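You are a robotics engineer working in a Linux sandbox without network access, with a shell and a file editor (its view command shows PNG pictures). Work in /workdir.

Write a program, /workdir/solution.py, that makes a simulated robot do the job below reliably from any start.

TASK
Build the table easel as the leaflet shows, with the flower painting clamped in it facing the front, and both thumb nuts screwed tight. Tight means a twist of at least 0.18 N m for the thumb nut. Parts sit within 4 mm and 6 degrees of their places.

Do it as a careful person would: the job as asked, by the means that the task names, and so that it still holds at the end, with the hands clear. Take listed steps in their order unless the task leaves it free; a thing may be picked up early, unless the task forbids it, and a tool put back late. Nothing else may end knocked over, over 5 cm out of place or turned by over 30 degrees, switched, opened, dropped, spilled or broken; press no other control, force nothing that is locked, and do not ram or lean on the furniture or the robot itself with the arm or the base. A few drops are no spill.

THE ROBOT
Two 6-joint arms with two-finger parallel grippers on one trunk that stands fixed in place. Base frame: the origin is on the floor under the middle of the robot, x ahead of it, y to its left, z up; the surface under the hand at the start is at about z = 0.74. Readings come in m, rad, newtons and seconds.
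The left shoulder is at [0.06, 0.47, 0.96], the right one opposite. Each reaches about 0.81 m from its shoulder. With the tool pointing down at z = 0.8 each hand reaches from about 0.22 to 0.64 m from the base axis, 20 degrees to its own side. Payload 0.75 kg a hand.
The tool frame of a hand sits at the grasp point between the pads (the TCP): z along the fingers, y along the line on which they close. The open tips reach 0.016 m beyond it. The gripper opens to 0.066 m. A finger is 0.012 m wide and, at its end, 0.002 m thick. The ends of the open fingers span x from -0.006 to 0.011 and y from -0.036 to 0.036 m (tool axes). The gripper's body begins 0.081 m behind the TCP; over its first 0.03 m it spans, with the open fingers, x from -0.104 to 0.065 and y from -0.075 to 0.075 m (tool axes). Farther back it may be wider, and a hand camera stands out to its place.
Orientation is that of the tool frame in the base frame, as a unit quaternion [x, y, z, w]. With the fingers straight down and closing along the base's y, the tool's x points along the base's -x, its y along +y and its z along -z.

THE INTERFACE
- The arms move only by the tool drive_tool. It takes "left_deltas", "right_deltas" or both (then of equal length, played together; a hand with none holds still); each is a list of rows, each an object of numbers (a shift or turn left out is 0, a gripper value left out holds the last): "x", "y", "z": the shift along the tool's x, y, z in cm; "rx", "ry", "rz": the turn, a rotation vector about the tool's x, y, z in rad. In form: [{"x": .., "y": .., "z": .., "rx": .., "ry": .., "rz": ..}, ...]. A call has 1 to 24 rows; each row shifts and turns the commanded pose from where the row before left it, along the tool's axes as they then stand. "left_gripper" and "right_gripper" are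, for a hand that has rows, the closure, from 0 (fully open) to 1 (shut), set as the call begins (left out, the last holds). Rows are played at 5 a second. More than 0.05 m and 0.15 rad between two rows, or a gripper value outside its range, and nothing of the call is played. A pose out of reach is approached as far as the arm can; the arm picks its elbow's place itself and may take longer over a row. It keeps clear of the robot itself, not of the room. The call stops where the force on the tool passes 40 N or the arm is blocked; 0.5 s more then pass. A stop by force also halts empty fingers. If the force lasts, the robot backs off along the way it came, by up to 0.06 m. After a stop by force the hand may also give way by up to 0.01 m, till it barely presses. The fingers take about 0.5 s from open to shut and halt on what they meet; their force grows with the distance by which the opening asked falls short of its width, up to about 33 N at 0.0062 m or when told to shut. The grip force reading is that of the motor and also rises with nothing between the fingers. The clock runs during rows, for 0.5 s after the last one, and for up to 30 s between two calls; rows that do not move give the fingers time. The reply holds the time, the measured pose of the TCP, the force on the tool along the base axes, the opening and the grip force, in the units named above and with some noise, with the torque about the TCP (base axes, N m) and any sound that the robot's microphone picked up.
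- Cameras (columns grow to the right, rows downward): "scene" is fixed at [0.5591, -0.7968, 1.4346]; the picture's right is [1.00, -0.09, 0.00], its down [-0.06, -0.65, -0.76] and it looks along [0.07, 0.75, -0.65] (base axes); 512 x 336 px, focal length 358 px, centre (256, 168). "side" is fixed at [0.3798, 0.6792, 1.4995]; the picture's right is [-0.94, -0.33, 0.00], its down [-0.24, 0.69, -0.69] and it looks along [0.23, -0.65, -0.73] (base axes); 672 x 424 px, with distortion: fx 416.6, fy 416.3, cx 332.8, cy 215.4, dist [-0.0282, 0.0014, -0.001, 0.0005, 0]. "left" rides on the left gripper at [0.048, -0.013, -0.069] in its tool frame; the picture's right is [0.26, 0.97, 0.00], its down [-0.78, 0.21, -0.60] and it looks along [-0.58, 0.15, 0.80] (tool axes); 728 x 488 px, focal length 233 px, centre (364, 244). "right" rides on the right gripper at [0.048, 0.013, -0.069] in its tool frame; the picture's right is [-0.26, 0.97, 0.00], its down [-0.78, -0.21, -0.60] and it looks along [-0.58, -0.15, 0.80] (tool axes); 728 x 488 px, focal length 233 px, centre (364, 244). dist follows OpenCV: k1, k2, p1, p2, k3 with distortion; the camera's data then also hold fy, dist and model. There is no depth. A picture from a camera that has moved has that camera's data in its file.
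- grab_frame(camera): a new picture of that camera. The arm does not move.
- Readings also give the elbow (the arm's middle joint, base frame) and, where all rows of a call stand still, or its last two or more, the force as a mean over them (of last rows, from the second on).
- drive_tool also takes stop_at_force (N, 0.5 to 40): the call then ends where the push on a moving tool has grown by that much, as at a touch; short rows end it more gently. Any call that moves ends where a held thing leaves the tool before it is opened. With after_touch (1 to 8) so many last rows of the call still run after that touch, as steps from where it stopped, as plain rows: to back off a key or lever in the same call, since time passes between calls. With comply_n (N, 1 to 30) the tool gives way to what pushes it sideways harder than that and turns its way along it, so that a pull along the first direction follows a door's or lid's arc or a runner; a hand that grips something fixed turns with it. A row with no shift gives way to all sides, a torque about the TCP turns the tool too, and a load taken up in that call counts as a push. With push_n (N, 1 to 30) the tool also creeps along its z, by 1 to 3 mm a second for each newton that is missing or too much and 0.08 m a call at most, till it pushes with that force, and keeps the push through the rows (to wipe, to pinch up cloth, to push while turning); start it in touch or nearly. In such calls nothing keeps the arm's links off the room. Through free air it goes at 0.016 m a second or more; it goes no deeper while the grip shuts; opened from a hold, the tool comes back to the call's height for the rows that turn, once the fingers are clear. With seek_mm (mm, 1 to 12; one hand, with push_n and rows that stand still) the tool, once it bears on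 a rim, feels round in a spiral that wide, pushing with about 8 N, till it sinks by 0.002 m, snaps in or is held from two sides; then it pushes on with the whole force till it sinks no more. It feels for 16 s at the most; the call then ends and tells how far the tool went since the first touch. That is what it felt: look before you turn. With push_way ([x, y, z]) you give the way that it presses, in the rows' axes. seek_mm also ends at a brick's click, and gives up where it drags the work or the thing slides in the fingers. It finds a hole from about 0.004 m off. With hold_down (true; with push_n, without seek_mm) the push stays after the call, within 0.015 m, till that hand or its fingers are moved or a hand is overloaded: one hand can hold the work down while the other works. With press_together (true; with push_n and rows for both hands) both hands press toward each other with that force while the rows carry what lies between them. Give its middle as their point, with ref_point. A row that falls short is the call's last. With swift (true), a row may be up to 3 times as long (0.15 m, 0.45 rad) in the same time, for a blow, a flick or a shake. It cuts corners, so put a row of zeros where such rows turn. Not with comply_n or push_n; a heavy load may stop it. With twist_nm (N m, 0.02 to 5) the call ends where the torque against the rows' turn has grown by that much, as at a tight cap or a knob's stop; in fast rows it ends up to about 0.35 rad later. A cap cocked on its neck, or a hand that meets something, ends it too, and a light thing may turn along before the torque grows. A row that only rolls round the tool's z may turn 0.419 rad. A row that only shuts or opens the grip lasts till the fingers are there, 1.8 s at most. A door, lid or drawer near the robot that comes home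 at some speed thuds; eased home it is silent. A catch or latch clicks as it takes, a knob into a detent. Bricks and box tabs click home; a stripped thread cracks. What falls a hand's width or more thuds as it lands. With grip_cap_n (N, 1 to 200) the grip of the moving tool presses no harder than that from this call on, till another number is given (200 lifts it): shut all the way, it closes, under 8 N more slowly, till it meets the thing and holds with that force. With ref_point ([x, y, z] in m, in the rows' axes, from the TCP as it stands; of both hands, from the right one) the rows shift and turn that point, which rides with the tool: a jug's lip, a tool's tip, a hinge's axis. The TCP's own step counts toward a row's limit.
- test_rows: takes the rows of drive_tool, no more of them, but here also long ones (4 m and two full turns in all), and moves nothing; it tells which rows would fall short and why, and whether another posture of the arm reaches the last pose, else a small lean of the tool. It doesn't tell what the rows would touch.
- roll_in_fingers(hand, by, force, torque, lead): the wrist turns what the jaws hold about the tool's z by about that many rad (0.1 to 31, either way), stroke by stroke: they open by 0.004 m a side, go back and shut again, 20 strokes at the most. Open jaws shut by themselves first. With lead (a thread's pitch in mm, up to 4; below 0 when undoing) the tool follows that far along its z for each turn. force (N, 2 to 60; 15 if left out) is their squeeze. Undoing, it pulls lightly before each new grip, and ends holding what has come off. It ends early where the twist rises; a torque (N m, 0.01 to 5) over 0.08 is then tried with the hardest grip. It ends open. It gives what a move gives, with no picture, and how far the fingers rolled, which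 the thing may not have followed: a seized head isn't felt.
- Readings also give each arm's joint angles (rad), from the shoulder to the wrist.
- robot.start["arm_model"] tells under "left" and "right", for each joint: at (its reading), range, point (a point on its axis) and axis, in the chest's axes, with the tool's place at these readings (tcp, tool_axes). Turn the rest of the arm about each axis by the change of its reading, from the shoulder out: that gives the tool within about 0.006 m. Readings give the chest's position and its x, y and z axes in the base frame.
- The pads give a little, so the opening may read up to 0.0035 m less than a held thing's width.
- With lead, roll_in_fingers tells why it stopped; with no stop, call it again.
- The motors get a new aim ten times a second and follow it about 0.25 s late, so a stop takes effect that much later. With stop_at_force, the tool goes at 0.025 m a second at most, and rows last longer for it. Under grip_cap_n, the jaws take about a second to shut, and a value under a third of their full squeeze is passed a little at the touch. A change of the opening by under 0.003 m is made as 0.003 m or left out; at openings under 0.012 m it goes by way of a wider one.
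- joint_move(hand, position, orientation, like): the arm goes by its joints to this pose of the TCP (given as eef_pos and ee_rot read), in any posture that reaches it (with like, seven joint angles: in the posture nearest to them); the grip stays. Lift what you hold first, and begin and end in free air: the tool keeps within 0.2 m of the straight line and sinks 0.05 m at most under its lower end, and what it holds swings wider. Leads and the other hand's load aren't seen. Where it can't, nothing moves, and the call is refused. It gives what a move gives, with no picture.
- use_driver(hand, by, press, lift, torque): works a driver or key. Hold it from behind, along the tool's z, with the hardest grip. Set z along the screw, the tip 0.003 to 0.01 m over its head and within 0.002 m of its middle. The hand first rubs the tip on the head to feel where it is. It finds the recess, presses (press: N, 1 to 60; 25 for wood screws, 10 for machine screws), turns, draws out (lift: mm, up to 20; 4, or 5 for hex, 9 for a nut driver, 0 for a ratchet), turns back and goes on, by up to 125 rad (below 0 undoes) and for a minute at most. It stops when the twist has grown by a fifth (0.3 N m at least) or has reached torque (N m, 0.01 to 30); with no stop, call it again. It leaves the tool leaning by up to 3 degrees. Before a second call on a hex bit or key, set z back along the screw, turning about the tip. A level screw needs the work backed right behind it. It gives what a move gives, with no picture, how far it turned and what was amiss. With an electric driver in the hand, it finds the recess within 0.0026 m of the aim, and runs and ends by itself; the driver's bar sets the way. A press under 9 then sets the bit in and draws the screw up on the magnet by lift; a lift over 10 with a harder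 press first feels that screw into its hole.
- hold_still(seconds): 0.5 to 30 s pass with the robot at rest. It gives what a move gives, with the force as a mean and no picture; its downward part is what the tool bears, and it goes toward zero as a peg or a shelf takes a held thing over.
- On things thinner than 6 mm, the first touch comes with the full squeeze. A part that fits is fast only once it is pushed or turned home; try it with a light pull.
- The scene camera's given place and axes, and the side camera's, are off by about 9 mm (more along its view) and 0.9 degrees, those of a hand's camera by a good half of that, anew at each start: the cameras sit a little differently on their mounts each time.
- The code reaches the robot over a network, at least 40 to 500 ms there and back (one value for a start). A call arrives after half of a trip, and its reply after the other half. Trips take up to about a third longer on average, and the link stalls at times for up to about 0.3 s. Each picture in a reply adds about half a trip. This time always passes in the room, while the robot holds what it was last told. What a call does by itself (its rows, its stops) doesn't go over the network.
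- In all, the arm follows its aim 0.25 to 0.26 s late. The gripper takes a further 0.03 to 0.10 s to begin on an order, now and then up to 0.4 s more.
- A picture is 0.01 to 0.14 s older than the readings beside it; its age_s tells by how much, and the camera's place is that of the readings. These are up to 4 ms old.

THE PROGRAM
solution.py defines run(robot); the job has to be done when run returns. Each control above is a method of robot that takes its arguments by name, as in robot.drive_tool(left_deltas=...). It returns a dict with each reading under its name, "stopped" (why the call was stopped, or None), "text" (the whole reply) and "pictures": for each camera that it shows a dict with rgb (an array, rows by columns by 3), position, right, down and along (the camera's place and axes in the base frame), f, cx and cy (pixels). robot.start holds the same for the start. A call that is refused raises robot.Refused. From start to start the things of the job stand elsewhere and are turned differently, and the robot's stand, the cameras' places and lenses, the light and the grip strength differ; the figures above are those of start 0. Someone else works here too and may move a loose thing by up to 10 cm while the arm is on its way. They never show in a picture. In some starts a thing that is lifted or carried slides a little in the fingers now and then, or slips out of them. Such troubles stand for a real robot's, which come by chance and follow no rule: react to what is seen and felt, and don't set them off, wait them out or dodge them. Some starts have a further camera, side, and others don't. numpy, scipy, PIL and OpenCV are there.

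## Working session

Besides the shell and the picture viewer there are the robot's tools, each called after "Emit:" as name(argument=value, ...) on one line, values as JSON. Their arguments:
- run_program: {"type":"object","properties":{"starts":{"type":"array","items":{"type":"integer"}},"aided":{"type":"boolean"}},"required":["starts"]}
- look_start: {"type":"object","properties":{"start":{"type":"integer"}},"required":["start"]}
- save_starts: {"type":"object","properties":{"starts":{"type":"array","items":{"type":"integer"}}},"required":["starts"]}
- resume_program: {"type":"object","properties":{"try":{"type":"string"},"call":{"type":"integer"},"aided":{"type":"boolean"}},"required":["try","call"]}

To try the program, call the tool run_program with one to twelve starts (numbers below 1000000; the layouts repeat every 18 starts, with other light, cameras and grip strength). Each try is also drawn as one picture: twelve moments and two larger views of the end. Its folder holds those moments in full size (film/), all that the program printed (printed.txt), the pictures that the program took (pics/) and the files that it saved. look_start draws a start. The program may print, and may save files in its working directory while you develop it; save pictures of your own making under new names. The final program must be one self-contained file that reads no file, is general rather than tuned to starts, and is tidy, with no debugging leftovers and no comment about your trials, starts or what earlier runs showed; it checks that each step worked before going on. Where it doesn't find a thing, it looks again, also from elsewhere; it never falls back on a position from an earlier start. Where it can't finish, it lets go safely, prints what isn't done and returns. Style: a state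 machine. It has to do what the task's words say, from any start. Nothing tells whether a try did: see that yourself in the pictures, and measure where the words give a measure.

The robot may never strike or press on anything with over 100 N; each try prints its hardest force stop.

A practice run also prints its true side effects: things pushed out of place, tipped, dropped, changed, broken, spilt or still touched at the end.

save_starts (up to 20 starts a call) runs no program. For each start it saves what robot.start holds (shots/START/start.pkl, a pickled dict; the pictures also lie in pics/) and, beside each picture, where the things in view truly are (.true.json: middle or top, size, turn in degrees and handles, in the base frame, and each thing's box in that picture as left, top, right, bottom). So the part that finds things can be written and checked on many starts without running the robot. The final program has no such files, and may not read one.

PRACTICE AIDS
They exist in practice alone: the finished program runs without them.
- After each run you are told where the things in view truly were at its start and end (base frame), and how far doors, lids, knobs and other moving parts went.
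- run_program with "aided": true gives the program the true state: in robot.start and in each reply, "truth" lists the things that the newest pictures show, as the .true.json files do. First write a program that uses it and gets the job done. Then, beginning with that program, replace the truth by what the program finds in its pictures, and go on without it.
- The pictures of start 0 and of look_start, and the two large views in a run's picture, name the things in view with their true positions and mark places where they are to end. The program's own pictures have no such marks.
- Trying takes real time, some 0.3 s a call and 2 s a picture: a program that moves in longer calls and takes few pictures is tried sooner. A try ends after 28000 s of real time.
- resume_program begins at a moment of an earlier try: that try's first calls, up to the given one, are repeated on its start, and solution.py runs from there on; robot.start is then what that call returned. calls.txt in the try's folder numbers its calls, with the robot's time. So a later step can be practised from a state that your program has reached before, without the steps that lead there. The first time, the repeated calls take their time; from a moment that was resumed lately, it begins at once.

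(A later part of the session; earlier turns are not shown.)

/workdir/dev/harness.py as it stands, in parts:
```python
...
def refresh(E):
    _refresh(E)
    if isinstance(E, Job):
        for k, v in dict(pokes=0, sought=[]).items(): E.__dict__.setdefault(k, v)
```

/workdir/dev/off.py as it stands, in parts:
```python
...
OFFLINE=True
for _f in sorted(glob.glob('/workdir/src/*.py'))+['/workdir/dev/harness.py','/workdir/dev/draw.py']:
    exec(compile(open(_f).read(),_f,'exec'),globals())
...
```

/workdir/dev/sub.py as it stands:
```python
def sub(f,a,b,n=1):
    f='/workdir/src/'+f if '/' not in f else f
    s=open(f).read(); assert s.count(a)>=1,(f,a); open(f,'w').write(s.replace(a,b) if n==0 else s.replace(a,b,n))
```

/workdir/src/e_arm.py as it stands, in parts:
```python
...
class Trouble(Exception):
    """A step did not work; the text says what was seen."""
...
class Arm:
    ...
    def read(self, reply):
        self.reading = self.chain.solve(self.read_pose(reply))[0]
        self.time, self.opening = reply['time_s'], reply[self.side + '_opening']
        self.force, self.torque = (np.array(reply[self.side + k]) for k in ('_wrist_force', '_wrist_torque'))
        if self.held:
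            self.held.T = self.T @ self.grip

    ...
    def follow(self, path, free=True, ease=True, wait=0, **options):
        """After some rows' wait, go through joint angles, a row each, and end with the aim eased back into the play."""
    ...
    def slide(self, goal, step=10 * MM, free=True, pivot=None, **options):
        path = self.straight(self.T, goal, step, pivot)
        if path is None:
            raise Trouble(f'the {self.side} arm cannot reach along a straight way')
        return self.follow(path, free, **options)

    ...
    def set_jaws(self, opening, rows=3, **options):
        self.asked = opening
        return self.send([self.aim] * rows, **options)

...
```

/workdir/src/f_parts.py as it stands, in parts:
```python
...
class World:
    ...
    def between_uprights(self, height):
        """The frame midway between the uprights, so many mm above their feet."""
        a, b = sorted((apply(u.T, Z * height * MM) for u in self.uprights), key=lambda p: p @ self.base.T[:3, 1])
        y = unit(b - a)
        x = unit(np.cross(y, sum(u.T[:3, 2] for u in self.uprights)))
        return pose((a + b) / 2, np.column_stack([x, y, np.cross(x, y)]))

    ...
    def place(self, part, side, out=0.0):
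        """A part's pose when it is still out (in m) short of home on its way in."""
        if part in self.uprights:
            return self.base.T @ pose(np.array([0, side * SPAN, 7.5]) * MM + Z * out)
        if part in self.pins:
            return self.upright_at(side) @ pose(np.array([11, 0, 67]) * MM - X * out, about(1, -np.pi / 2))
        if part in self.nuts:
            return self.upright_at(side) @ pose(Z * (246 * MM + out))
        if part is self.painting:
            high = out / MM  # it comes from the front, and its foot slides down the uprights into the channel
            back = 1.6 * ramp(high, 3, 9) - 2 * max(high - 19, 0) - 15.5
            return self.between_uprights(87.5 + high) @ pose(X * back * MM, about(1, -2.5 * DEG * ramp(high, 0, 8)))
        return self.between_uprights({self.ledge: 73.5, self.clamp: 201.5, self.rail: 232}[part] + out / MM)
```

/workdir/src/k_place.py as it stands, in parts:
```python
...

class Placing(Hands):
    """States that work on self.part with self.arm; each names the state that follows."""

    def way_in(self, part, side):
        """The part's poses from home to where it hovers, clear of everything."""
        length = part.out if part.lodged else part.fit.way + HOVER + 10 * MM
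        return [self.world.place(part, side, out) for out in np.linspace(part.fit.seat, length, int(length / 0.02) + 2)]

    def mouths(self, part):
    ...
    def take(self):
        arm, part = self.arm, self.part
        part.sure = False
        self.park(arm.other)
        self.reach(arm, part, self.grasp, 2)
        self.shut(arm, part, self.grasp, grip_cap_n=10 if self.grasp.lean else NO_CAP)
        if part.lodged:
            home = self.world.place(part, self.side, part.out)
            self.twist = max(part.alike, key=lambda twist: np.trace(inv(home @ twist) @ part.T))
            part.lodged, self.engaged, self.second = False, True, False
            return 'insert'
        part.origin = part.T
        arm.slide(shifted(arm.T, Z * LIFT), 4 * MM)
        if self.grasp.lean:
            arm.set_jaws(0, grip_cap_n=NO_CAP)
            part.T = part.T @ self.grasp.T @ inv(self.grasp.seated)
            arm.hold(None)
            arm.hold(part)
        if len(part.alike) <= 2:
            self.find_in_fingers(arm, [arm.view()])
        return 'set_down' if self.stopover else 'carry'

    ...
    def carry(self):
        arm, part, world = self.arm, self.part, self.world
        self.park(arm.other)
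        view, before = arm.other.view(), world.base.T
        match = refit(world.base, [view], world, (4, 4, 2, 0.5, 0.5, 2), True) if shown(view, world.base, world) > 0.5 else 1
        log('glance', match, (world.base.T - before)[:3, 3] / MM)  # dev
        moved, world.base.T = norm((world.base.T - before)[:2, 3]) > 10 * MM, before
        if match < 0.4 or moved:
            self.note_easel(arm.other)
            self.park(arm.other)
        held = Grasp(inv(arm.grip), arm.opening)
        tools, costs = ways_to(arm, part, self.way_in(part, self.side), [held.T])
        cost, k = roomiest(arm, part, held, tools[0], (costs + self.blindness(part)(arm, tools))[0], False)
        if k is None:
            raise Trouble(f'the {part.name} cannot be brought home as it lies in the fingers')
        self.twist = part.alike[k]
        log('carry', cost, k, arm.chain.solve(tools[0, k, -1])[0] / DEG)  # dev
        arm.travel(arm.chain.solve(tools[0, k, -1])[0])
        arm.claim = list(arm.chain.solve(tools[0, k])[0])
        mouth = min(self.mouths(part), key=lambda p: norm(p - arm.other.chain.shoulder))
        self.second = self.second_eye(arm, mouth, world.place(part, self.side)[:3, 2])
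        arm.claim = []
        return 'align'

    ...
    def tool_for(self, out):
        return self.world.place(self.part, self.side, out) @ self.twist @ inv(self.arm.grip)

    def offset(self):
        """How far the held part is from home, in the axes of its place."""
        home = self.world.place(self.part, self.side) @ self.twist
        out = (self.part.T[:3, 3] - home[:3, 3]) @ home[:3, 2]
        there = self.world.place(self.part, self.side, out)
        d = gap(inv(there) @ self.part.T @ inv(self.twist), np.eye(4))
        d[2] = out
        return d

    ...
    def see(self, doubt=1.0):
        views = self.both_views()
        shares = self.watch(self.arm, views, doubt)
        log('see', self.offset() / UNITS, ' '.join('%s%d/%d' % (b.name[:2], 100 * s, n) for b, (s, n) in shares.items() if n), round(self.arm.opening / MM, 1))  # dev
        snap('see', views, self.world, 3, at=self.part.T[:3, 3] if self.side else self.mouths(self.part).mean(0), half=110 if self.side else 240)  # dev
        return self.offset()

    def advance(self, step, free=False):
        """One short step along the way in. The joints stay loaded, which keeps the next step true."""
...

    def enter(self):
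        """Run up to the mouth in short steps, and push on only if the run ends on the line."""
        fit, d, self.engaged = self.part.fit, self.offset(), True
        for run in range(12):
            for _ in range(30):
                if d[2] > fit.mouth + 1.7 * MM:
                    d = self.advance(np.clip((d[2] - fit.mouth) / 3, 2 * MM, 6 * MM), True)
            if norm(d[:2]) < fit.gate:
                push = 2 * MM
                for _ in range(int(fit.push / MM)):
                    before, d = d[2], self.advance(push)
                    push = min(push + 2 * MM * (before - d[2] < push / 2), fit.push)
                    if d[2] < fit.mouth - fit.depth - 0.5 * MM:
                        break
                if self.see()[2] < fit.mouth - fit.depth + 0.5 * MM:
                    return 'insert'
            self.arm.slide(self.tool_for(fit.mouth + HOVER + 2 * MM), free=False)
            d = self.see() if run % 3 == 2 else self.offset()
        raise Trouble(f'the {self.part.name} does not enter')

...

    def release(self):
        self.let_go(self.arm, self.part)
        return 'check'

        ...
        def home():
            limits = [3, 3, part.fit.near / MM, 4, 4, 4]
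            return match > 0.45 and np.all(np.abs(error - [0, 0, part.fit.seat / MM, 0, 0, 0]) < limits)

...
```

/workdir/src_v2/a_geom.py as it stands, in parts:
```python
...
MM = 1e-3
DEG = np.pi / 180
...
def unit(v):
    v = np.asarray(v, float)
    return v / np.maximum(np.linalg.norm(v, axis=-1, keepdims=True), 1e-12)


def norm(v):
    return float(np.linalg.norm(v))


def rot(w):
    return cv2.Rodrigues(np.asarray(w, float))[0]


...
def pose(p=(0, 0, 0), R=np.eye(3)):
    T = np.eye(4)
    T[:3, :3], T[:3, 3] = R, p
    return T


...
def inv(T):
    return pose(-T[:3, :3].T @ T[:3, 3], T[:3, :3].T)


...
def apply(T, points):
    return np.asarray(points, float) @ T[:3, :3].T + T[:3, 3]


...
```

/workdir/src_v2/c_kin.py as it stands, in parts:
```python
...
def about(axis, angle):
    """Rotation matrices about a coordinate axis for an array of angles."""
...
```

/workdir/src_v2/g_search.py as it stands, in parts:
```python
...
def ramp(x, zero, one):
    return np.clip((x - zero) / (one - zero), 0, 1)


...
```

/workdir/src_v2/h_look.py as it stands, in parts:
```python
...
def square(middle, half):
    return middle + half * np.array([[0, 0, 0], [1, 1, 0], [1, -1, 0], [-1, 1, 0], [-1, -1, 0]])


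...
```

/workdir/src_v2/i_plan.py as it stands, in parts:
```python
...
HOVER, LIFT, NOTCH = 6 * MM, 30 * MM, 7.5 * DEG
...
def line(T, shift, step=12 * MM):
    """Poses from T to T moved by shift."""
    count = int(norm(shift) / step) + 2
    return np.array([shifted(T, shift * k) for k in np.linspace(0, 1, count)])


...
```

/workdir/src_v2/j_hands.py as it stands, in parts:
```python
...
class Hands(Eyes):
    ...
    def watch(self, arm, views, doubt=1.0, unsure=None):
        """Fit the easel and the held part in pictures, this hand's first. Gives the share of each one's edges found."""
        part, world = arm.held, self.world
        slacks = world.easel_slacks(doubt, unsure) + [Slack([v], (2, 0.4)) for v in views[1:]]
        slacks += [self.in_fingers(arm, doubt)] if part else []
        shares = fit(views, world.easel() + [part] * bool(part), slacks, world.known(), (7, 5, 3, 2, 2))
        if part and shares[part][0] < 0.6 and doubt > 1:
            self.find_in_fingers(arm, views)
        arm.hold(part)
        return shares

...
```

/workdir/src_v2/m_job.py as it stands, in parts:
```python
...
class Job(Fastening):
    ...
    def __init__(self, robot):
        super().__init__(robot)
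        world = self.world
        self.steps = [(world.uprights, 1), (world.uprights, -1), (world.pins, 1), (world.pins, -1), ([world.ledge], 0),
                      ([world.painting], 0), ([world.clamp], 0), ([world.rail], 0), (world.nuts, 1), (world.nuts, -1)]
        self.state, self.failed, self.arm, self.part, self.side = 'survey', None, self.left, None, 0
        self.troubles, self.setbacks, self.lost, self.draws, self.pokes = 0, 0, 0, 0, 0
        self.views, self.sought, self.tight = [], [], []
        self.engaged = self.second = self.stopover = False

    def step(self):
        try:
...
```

View /workdir/v/a.png

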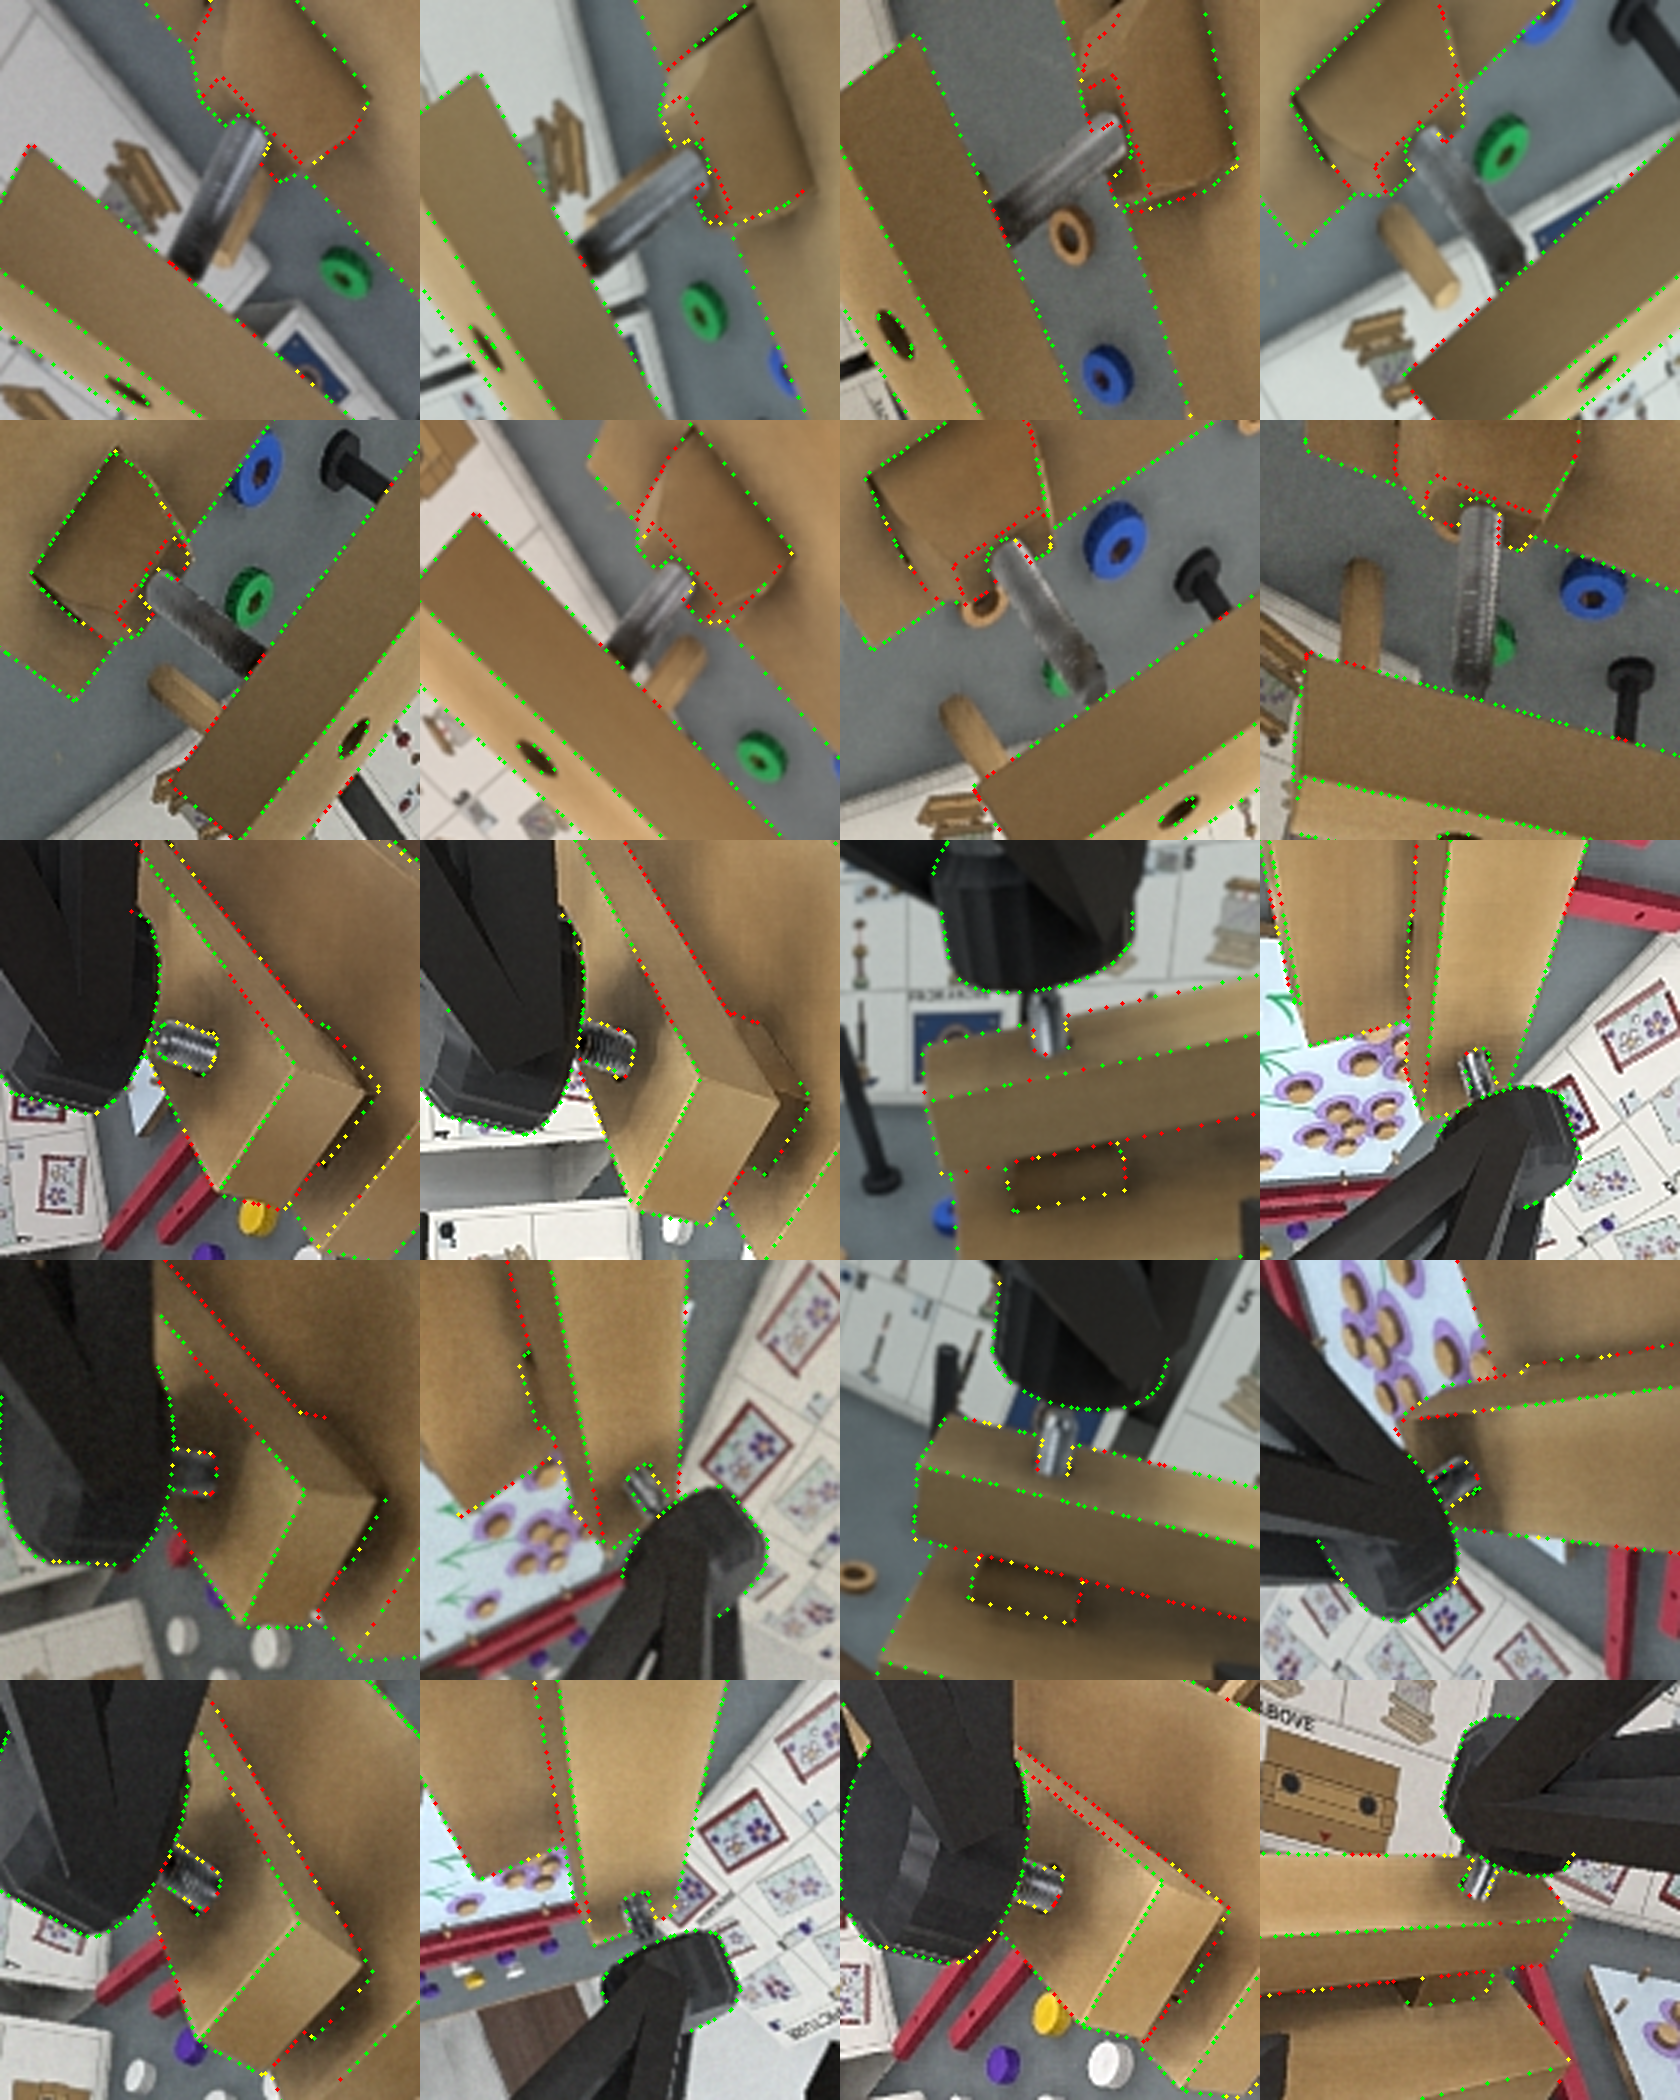

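```bash
cd /workdir && python - <<'EOF'
exec(open('/workdir/dev/sub.py').read())
s=open('src/k_place.py').read()
a=s.index("    def enter(self):"); b=s.index("    def release(self):")
s=s[:a]+'''    def run_up(self):
        """Come up to the mouth in short steps. Says whether the run ends on the line."""
        fit, d = self.part.fit, self.offset()
        for _ in range(30):
            if d[2] > fit.mouth + 1.7 * MM:
                d = self.advance(np.clip((d[2] - fit.mouth) / 3, 2 * MM, 6 * MM), True)
        return norm(d[:2]) < fit.gate

    def push_in(self):
        """Push on from the mouth. Says whether the part is seen to be in, and square."""
        fit, push, stalls, out = self.part.fit, 2 * MM, 0, self.offset()[2]
        for _ in range(12):
            before, out = out, self.advance(push)[2]
            stalls = stalls + 1 if before - out < 0.4 * MM and push >= min(fit.push, 6 * MM) else 0
            push = min(push + 2 * MM * (before - out < push / 2), fit.push)
            if out < fit.mouth - fit.depth - 0.5 * MM or stalls > 1:
                break
        d = self.see()
        return d[2] < fit.mouth - fit.depth + 0.5 * MM and (self.side or abs(d[3]) < 2.5 * DEG)

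    def enter(self):
        """Bring the part into the mouth. After a miss aim beside it, first along the second eye's line of sight."""
        part, eye, misses = self.part, self.arm.other.T @ self.arm.other.mount, 0
        sight = complex(*unit(apply(inv(self.world.place(part, self.side, part.fit.mouth)), eye[:3, 3])[:2]))
        self.engaged = True
        for run in range(30):
            if self.run_up():
                if self.push_in():
                    return 'insert'
                misses += 1
                if misses == len(SEARCH):
                    break
                aside = SEARCH[misses] * sight * part.fit.gate
                self.aside = pose([aside.real, aside.imag, 0])
            self.arm.slide(self.tool_for(part.fit.mouth + HOVER + 2 * MM), free=False)
            if run % 3 == 2:
                self.see()
        raise Trouble(f'the {part.name} does not enter')

    def insert(self):
        """Push the guided part home. Where it binds, ease it back and rock it a little."""
        fit, left = self.part.fit, self.offset()[2] - self.part.fit.seat
        push, stalls, seen, binds = 3 * MM, 0, left, 0
        if self.part in self.world.pins:
            self.arm.set_jaws(0, grip_cap_n=6)  # a pin that is held hard binds in its hole
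        for _ in range(150):
            before, left = left, self.advance(min(push, left + 3 * MM))[2] - fit.seat
            stalls = stalls + 1 if before - left < 0.4 * MM and (push >= fit.push or left < 2 * MM) else 0
            push = min(push + 2 * MM, fit.push if before - left < push / 2 else min(fit.push, 6 * MM))
            if seen - left > 13 * fit.depth or seen > 6 * MM > left or stalls == 2 and left > 2 * MM:
                seen = left = self.see()[2] - fit.seat
            if stalls > 2 and left > fit.near and binds < 4:
                self.advance(-3 * MM)
                rock = 1j ** binds * np.array([0.7 * MM, 1j * DEG])
                self.aside = pose([rock[0].real, rock[0].imag, 0], rot([rock[1].real, rock[1].imag, 0]))
                push, stalls, binds, left = 3 * MM, 0, binds + 1, self.offset()[2] - fit.seat
            elif left < -1 * MM or stalls > 2:
                break
        self.arm.follow([self.arm.q], False)
        if left > fit.near + 0.5 * MM:
            raise Trouble(f'the {self.part.name} sticks {left / MM:.0f} mm short of its place')
        return 'release'

    def withdraw(self):
        """Draw the held part back out along its way in."""
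        fit, pull, self.aside = self.part.fit, 6 * MM, np.eye(4)
        out = self.see(2.0)[2]
        for _ in range(60):
            if out > fit.way + HOVER:
                self.engaged = False
                return
            before, out = out, self.advance(-pull)[2]
            pull = 6 * MM if out - before > 2 * MM else min(pull + 2 * MM, fit.push + 4 * MM)
        raise Trouble(f'the {self.part.name} does not come back out')

'''+s[b:]
open('src/k_place.py','w').write(s)
sub('k_place.py',"class Placing(Hands):","""SEARCH = (0, 0, 1.2, -1.2, 1.2j, -1.2j, 1.2 + 1.2j, -1.2 - 1.2j, 1.2 - 1.2j, -1.2 + 1.2j, 2.4, -2.4)  # in gates


class Placing(Hands):""")
sub('k_place.py',"""        return self.world.place(self.part, self.side, out) @ self.twist @ inv(self.arm.grip)""","""        return self.world.place(self.part, self.side, out) @ self.aside @ self.twist @ inv(self.arm.grip)""")
sub('k_place.py','''        """How far the held part is from home, in the axes of its place."""''','''        """How far the held part is from its line, and how far out along it, in the axes of its place."""''')
sub('k_place.py',"there = self.world.place(self.part, self.side, out)\n","there = self.world.place(self.part, self.side, out) @ self.aside\n")
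sub('k_place.py',"        self.twist = part.alike[k]\n","        self.twist, self.aside = part.alike[k], np.eye(4)\n")
sub('k_place.py',"            part.lodged, self.engaged, self.second = False, True, False\n","            part.lodged, self.engaged, self.second, self.aside = False, True, False, np.eye(4)\n")
sub('m_job.py',"        self.engaged = self.second = self.stopover = False\n","        self.engaged = self.second = self.stopover = False\n        self.twist = self.aside = np.eye(4)\n")
sub('j_hands.py',"        if part and shares[part][0] < 0.6 and doubt > 1:\n","        if part and shares[part][0] < (0.6 if doubt > 1 else 0.45 * (len(part.alike) <= 2)):\n")
sub('f_parts.py',"""            back = 1.6 * ramp(high, 3, 9) - 2 * max(high - 19, 0) - 15.5
            return self.between_uprights(87.5 + high) @ pose(X * back * MM, about(1, -2.5 * DEG * ramp(high, 0, 8)))""","""            back, tilt = 0.5 * ramp(high, 3, 9) - 2 * max(high - 19, 0) - 14.4, 0.7 + 1.8 * ramp(high, 0, 8)
            return self.between_uprights(87.5 + high) @ pose(X * back * MM, about(1, -tilt * DEG))""")
sub('/workdir/dev/harness.py',"dict(pokes=0, sought=[])","dict(pokes=0, sought=[], aside=np.eye(4))")
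EOF
awk -F'[][]' '$2>=684 && $2<=730' runs/045_start14/log.txt | cut -c1-170 | sed 's/  */ /g' | head -50; awk -F'[][]' '$2>=915 && $2<=985' runs/045_start13/log.txt | cut -c1-120 | sed 's/  */ /g' | head -60
```

```text
[684] locate clamp 0 0.92 261 [-0.2 -0.1 -1.3 -0.3 2. 0. ]
[689] == choose7 t=1402
[689] == spot7 t=1402
[693] spot head rail 1.03 [-0.1 -0.2 -0.1] 1.16
[694] == choose7 t=1412
[694] plan head rail left 2.6 inf 0 [ 0. -15. 10.] [-0. 0.7 -0.7 1. 0. 0. 0. -0.7 -0.7]
[694] == take7 t=1412
[698] confirm [0.0, 0.0, -0.05]
[698] reach head rail 0.0 [-0.2 0.6 -0.4] [-0.6 1.4 -0.4 0.4 0. -0.2]
[698] TROUBLE the head rail is no longer where it was
[699] == recover7 t=1424
[701] == choose7 t=1430
[701] == see_pin7 t=1430
[705] sight [0.64, 0.65, 0.62]
[705] pin -1 left 0.6 0.25 [-9.8 9.6 0.4] ([0.5], ([0.565, 0.012], -65.0))
[705] TROUBLE the stop pin does not show in its hole
[706] == recover7 t=1447
[709] sight [0.73, 0.64, 0.65]
[709] easel [565.7 13.3 740.2 0.1 -0.1 25.3] [ 0.4 1.2 -1. 0.2 0.2 -0.2]
[710] == choose7 t=1460
[710] == see_pin7 t=1460
[716] sight [0.63, 0.64, 0.62]
[716] pin -1 right 0.86 0.0 [-11.2 -11.8 1.2] ([0.5], ([0.565, 0.012], -65.0))
[718] == choose7 t=1492
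[718] == see_pin7 t=1492
[722] sight [0.54, 0.59, 0.59]
[722] pin 1 left 0.75 1.75 [-10.1 9.8 -0.2] ([4.2], ([0.565, 0.012], -65.0))
[722] == press_pin7 t=1505
[722] poke 1 right 1.61 [-0. 0. -1. 0. 1. 0. 1. 0. -0.]
[917] == align8 t=1806
[919] see [ 1.2 0.7 26.3 0.1 -0.6 0.3] ba69/245 pa60/22 le76/111 cl88/122 up16/33 up80/27 he73/238 th81/113 28.0
[923] see [-0.2 0.7 15.1 -0.9 -1.1 0.3] ba67/248 pa57/25 le78/111 cl88/124 up22/32 up81/29 he72/247 th81/108 28.0
[924] == enter8 t=1810
[925] in 13.1 [ 0. 0.4 13.3 0. 0.2 -0.3] [-3.7 3.4 -2.3]
[926] in 11.3 [-0.7 -1.3 11.2 -0.1 -0.1 -0.2] [-0.6 0. 0.9]
[927] in 9.2 [-0.2 -0.7 9.3 -0. -0.1 -0.1] [ 3.5 -3.3 0.6]
[928] in 7.3 [ 0.5 0.1 9.6 -0.4 0.4 0.2] [ 4.9 -4.5 0.3]
[929] in 6.6 [ 0.9 0.4 8.7 -0.2 -0.1 0.1] [-0.7 1.2 3.3]
[930] in 5.7 [ 0.9 0.3 8.7 -0.2 -0.1 0.1] [-1.9 1.1 2.1]
[932] see [ 1.4 -0.8 9. -0.4 -0.2 0.3] ba71/250 pa52/22 le77/112 cl87/128 up16/22 up80/28 he68/249 th79/103 28.0
[934] in 14.0 [-0.9 -1.4 16.7 -0.4 0. -0.5] [ 4.8 -3.5 1.2]
[935] in 14.1 [-0.5 0.6 14.6 0.3 -0.1 0.2] [ 0.5 -0.2 1.5]
[936] in 12.6 [-0.2 0.5 10.2 0.1 0.2 0.2] [ 0.8 -1. 1.4]
[937] in 8.2 [ 0.5 0.5 9.2 0.1 -0.2 0.1] [ 0.8 -0.5 2.4]
[938] in 7.2 [ 0.9 -0.7 9.1 -0.2 -0.2 -0.1] [ 1.1 -1.9 5.3]
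[939] in 6.1 [ 1.5 -0.8 9.1 -0.4 -0.5 0. ] [ 1.3 -0.5 5.4]
[941] see [ 0.7 -0.5 8.9 -0.4 -0.7 0.2] ba67/250 pa60/22 le79/110 cl88/123 up20/22 up81/30 he67/250 th82/102 28.0
[943] in 14.9 [-0.1 0.6 15.4 0.2 -0.1 0.1] [ 1. -0.3 2.1]
[944] in 13.3 [ 0.2 -0.6 12.9 -0.1 -0. -0. ] [ 0.2 -0.5 1.2]
[945] in 10.9 [ 0.1 0.7 13.2 -0.1 -0. 0.1] [ 4.8 -4.1 0.2]
[946] in 11.2 [-1. 0.1 9.8 0.3 -0. 0.1] [-0.6 1. 0.3]
[947] in 7.8 [ 0.7 -0.3 9.4 -0.3 0.1 0. ] [ 4.3 -3.2 1.3]
[948] in 6.4 [ 1.5 -0.4 8.7 -0.2 -0.3 0. ] [-2. 0.8 2.8]
[949] in 5.7 [ 1.2 -0.7 8.7 -0.2 -0.3 0. ] [-0.9 1.3 4. ]
[951] see [ 1.3 -0.7 8.9 -0.2 0.1 0.2] ba67/250 pa52/22 le74/112 cl86/126 up10/25 up79/26 he68/249 th81/105 28.0
[954] see [ 0.8 1.1 17.3 -0. 0. 0. ] ba72/252 pa51/24 le79/113 cl87/130 up8/31 up85/24 he71/245 th78/110 28.0
[955] in 14.5 [ 1.1 0.2 13.5 -0.2 -0. -0. ] [ 1. -0.5 1.8]
[956] in 11.5 [-0.1 -0.3 10.4 0.1 0.3 -0. ] [-1.3 0.6 0.1]
[957] in 8.4 [-0.9 -0.6 10.1 -0.2 -0.4 -0.3] [ 3.5 -2.9 -0.6]
[958] in 7.1 [-1.5 -0.9 9.1 -0.3 -0. -0.1] [ 1.3 -0.5 3. ]
[959] in 6.1 [-1. -0.6 9. -0.3 -0.2 -0.1] [-1.5 0.9 2.3]
[961] see [-1.4 -2.6 9. -0. -0.1 -0. ] ba68/252 pa59/24 le75/111 cl87/128 up19/18 up81/29 he68/248 th83/105 28.0
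[963] in 14.9 [-1. -0.9 15.2 -0. -0.3 -0.1] [0.4 0.1 0.4]
[964] in 13.1 [-1. -0.4 12.5 0.1 -0.1 -0. ] [ 0.2 -1.5 2. ]
[965] in 10.5 [-0. 0.5 9.9 0. 0.2 -0.1] [ 0.7 -1.7 1.3]
[966] in 7.9 [ 0.7 0.3 9.3 -0.1 -0. -0.1] [1.5 0.1 2.7]
[967] in 6.3 [ 1. -0.2 9.1 -0.3 -0.2 -0.1] [ 1. -0.4 2.4]
[968] in 6.1 [ 1.1 -0.4 9.1 -0.4 -0.2 -0.1] [ 0.9 -0.1 3.5]
[970] see [ 1.2 0.1 8.9 -0.8 -0.3 0. ] ba70/253 pa58/21 le77/112 cl87/129 up20/22 up78/25 he68/249 th84/99 28.0
[972] in 15.1 [ 1.3 0. 17.1 0.1 -0.1 -0.2] [ 4.1 -3.8 -0.4]
[973] in 14.4 [-0.9 -0.3 15.6 0.1 -0.1 -0.2] [ 4.6 -3.1 1.1]
[974] in 13.4 [ 0. 0.5 13.3 -0.2 0.3 0.2] [ 0.6 -0.4 1.4]
[975] in 11.3 [ 0.1 0.7 9. 0.1 -0.1 0.2] [ 2. -0.4 2.9]
[976] in 7.0 [ 1.1 -0.4 8.4 -0.3 -0.2 0.1] [ 0. -0.3 1.3]
[977] in 5.4 [-0.9 -0.8 6.1 0. -0. -0.2] [0.2 0.9 2.2]
[979] see [-1. 0.1 6. -0.3 0.1 0. ] ba68/254 pa60/22 le75/112 cl89/124 up8/21 up77/24 he67/253 th74/102 28.0
[979] == insert8 t=1869
[980] in 3.2 [-0.9 -0.4 6. -0.3 0. 0. ] [-4.1 3.1 0.3]
[981] in 3.2 [-0.1 -0.8 5.8 -0.6 -0.1 -0. ] [-0.7 0.1 5.3]
[982] in 3.2 [-0.7 -1. 5.8 -0.2 -0.1 -0.1] [-2.2 1.9 0. ]
[983] == release8 t=1875
[985] == check8 t=1879
```

```bash
cd /workdir && wc -l src/*.py && cat dev/build.sh && cat dev/main.py && cat dev/stop.txt
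```

```text
    79 src/a_geom.py
   100 src/b_shapes.py
    68 src/c_kin.py
   194 src/d_vision.py
   327 src/e_arm.py
   194 src/f_parts.py
   329 src/g_search.py
   189 src/h_look.py
   180 src/i_plan.py
    97 src/j_hands.py
   308 src/k_place.py
   177 src/l_fasten.py
   237 src/m_job.py
  2479 total
#!/bin/bash
# build.sh            -> final (lines ending in "# dev" removed)
# build.sh dev/main.py -> with harness
cd /workdir
if [ $# -gt 0 ]; then cat src/*.py dev/harness.py dev/draw.py "$@" > solution.py; else cat src/*.py | grep -v '# dev$' > solution.py; fi
python -m py_compile solution.py && wc -l solution.py
def run(robot):
    robot, job = resumed(robot)
    stop = open('/workdir/dev/stop.txt').read().split()
    if job is None: job = Job(robot)
    else: refresh(job)
    first = True; before = job.setbacks; t0 = time.process_time()
    while job.state:
        name = '%s%d' % (job.state, 10 - len(job.steps))
        if name in stop and not first: break
        if job.setbacks - before > int(stop[0]): break
        if job.state != 'turn_nut': log('==', name, 't=%d' % job.left.time)
        job.step()
        first = False
        if job.state in ('choose', 'recover', 'enter', 'release', 'carry', 'set_down', 'inspect') or job.state == 'turn_nut' and job.strokes % 8 == 0:
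            keep = job.views; job.views = job.views[:0 if all(p.T is not None for p in job.world.parts) else 30]
            for v in job.views: v.__dict__.pop('image', None)
            checkpoint(job, '%s%d' % (job.state, 10 - len(job.steps))); job.views = keep
    log('END', job.state, 'setbacks', job.setbacks, 't=%d' % job.left.time, 'cpu %d' % (time.process_time() - t0))
7
```

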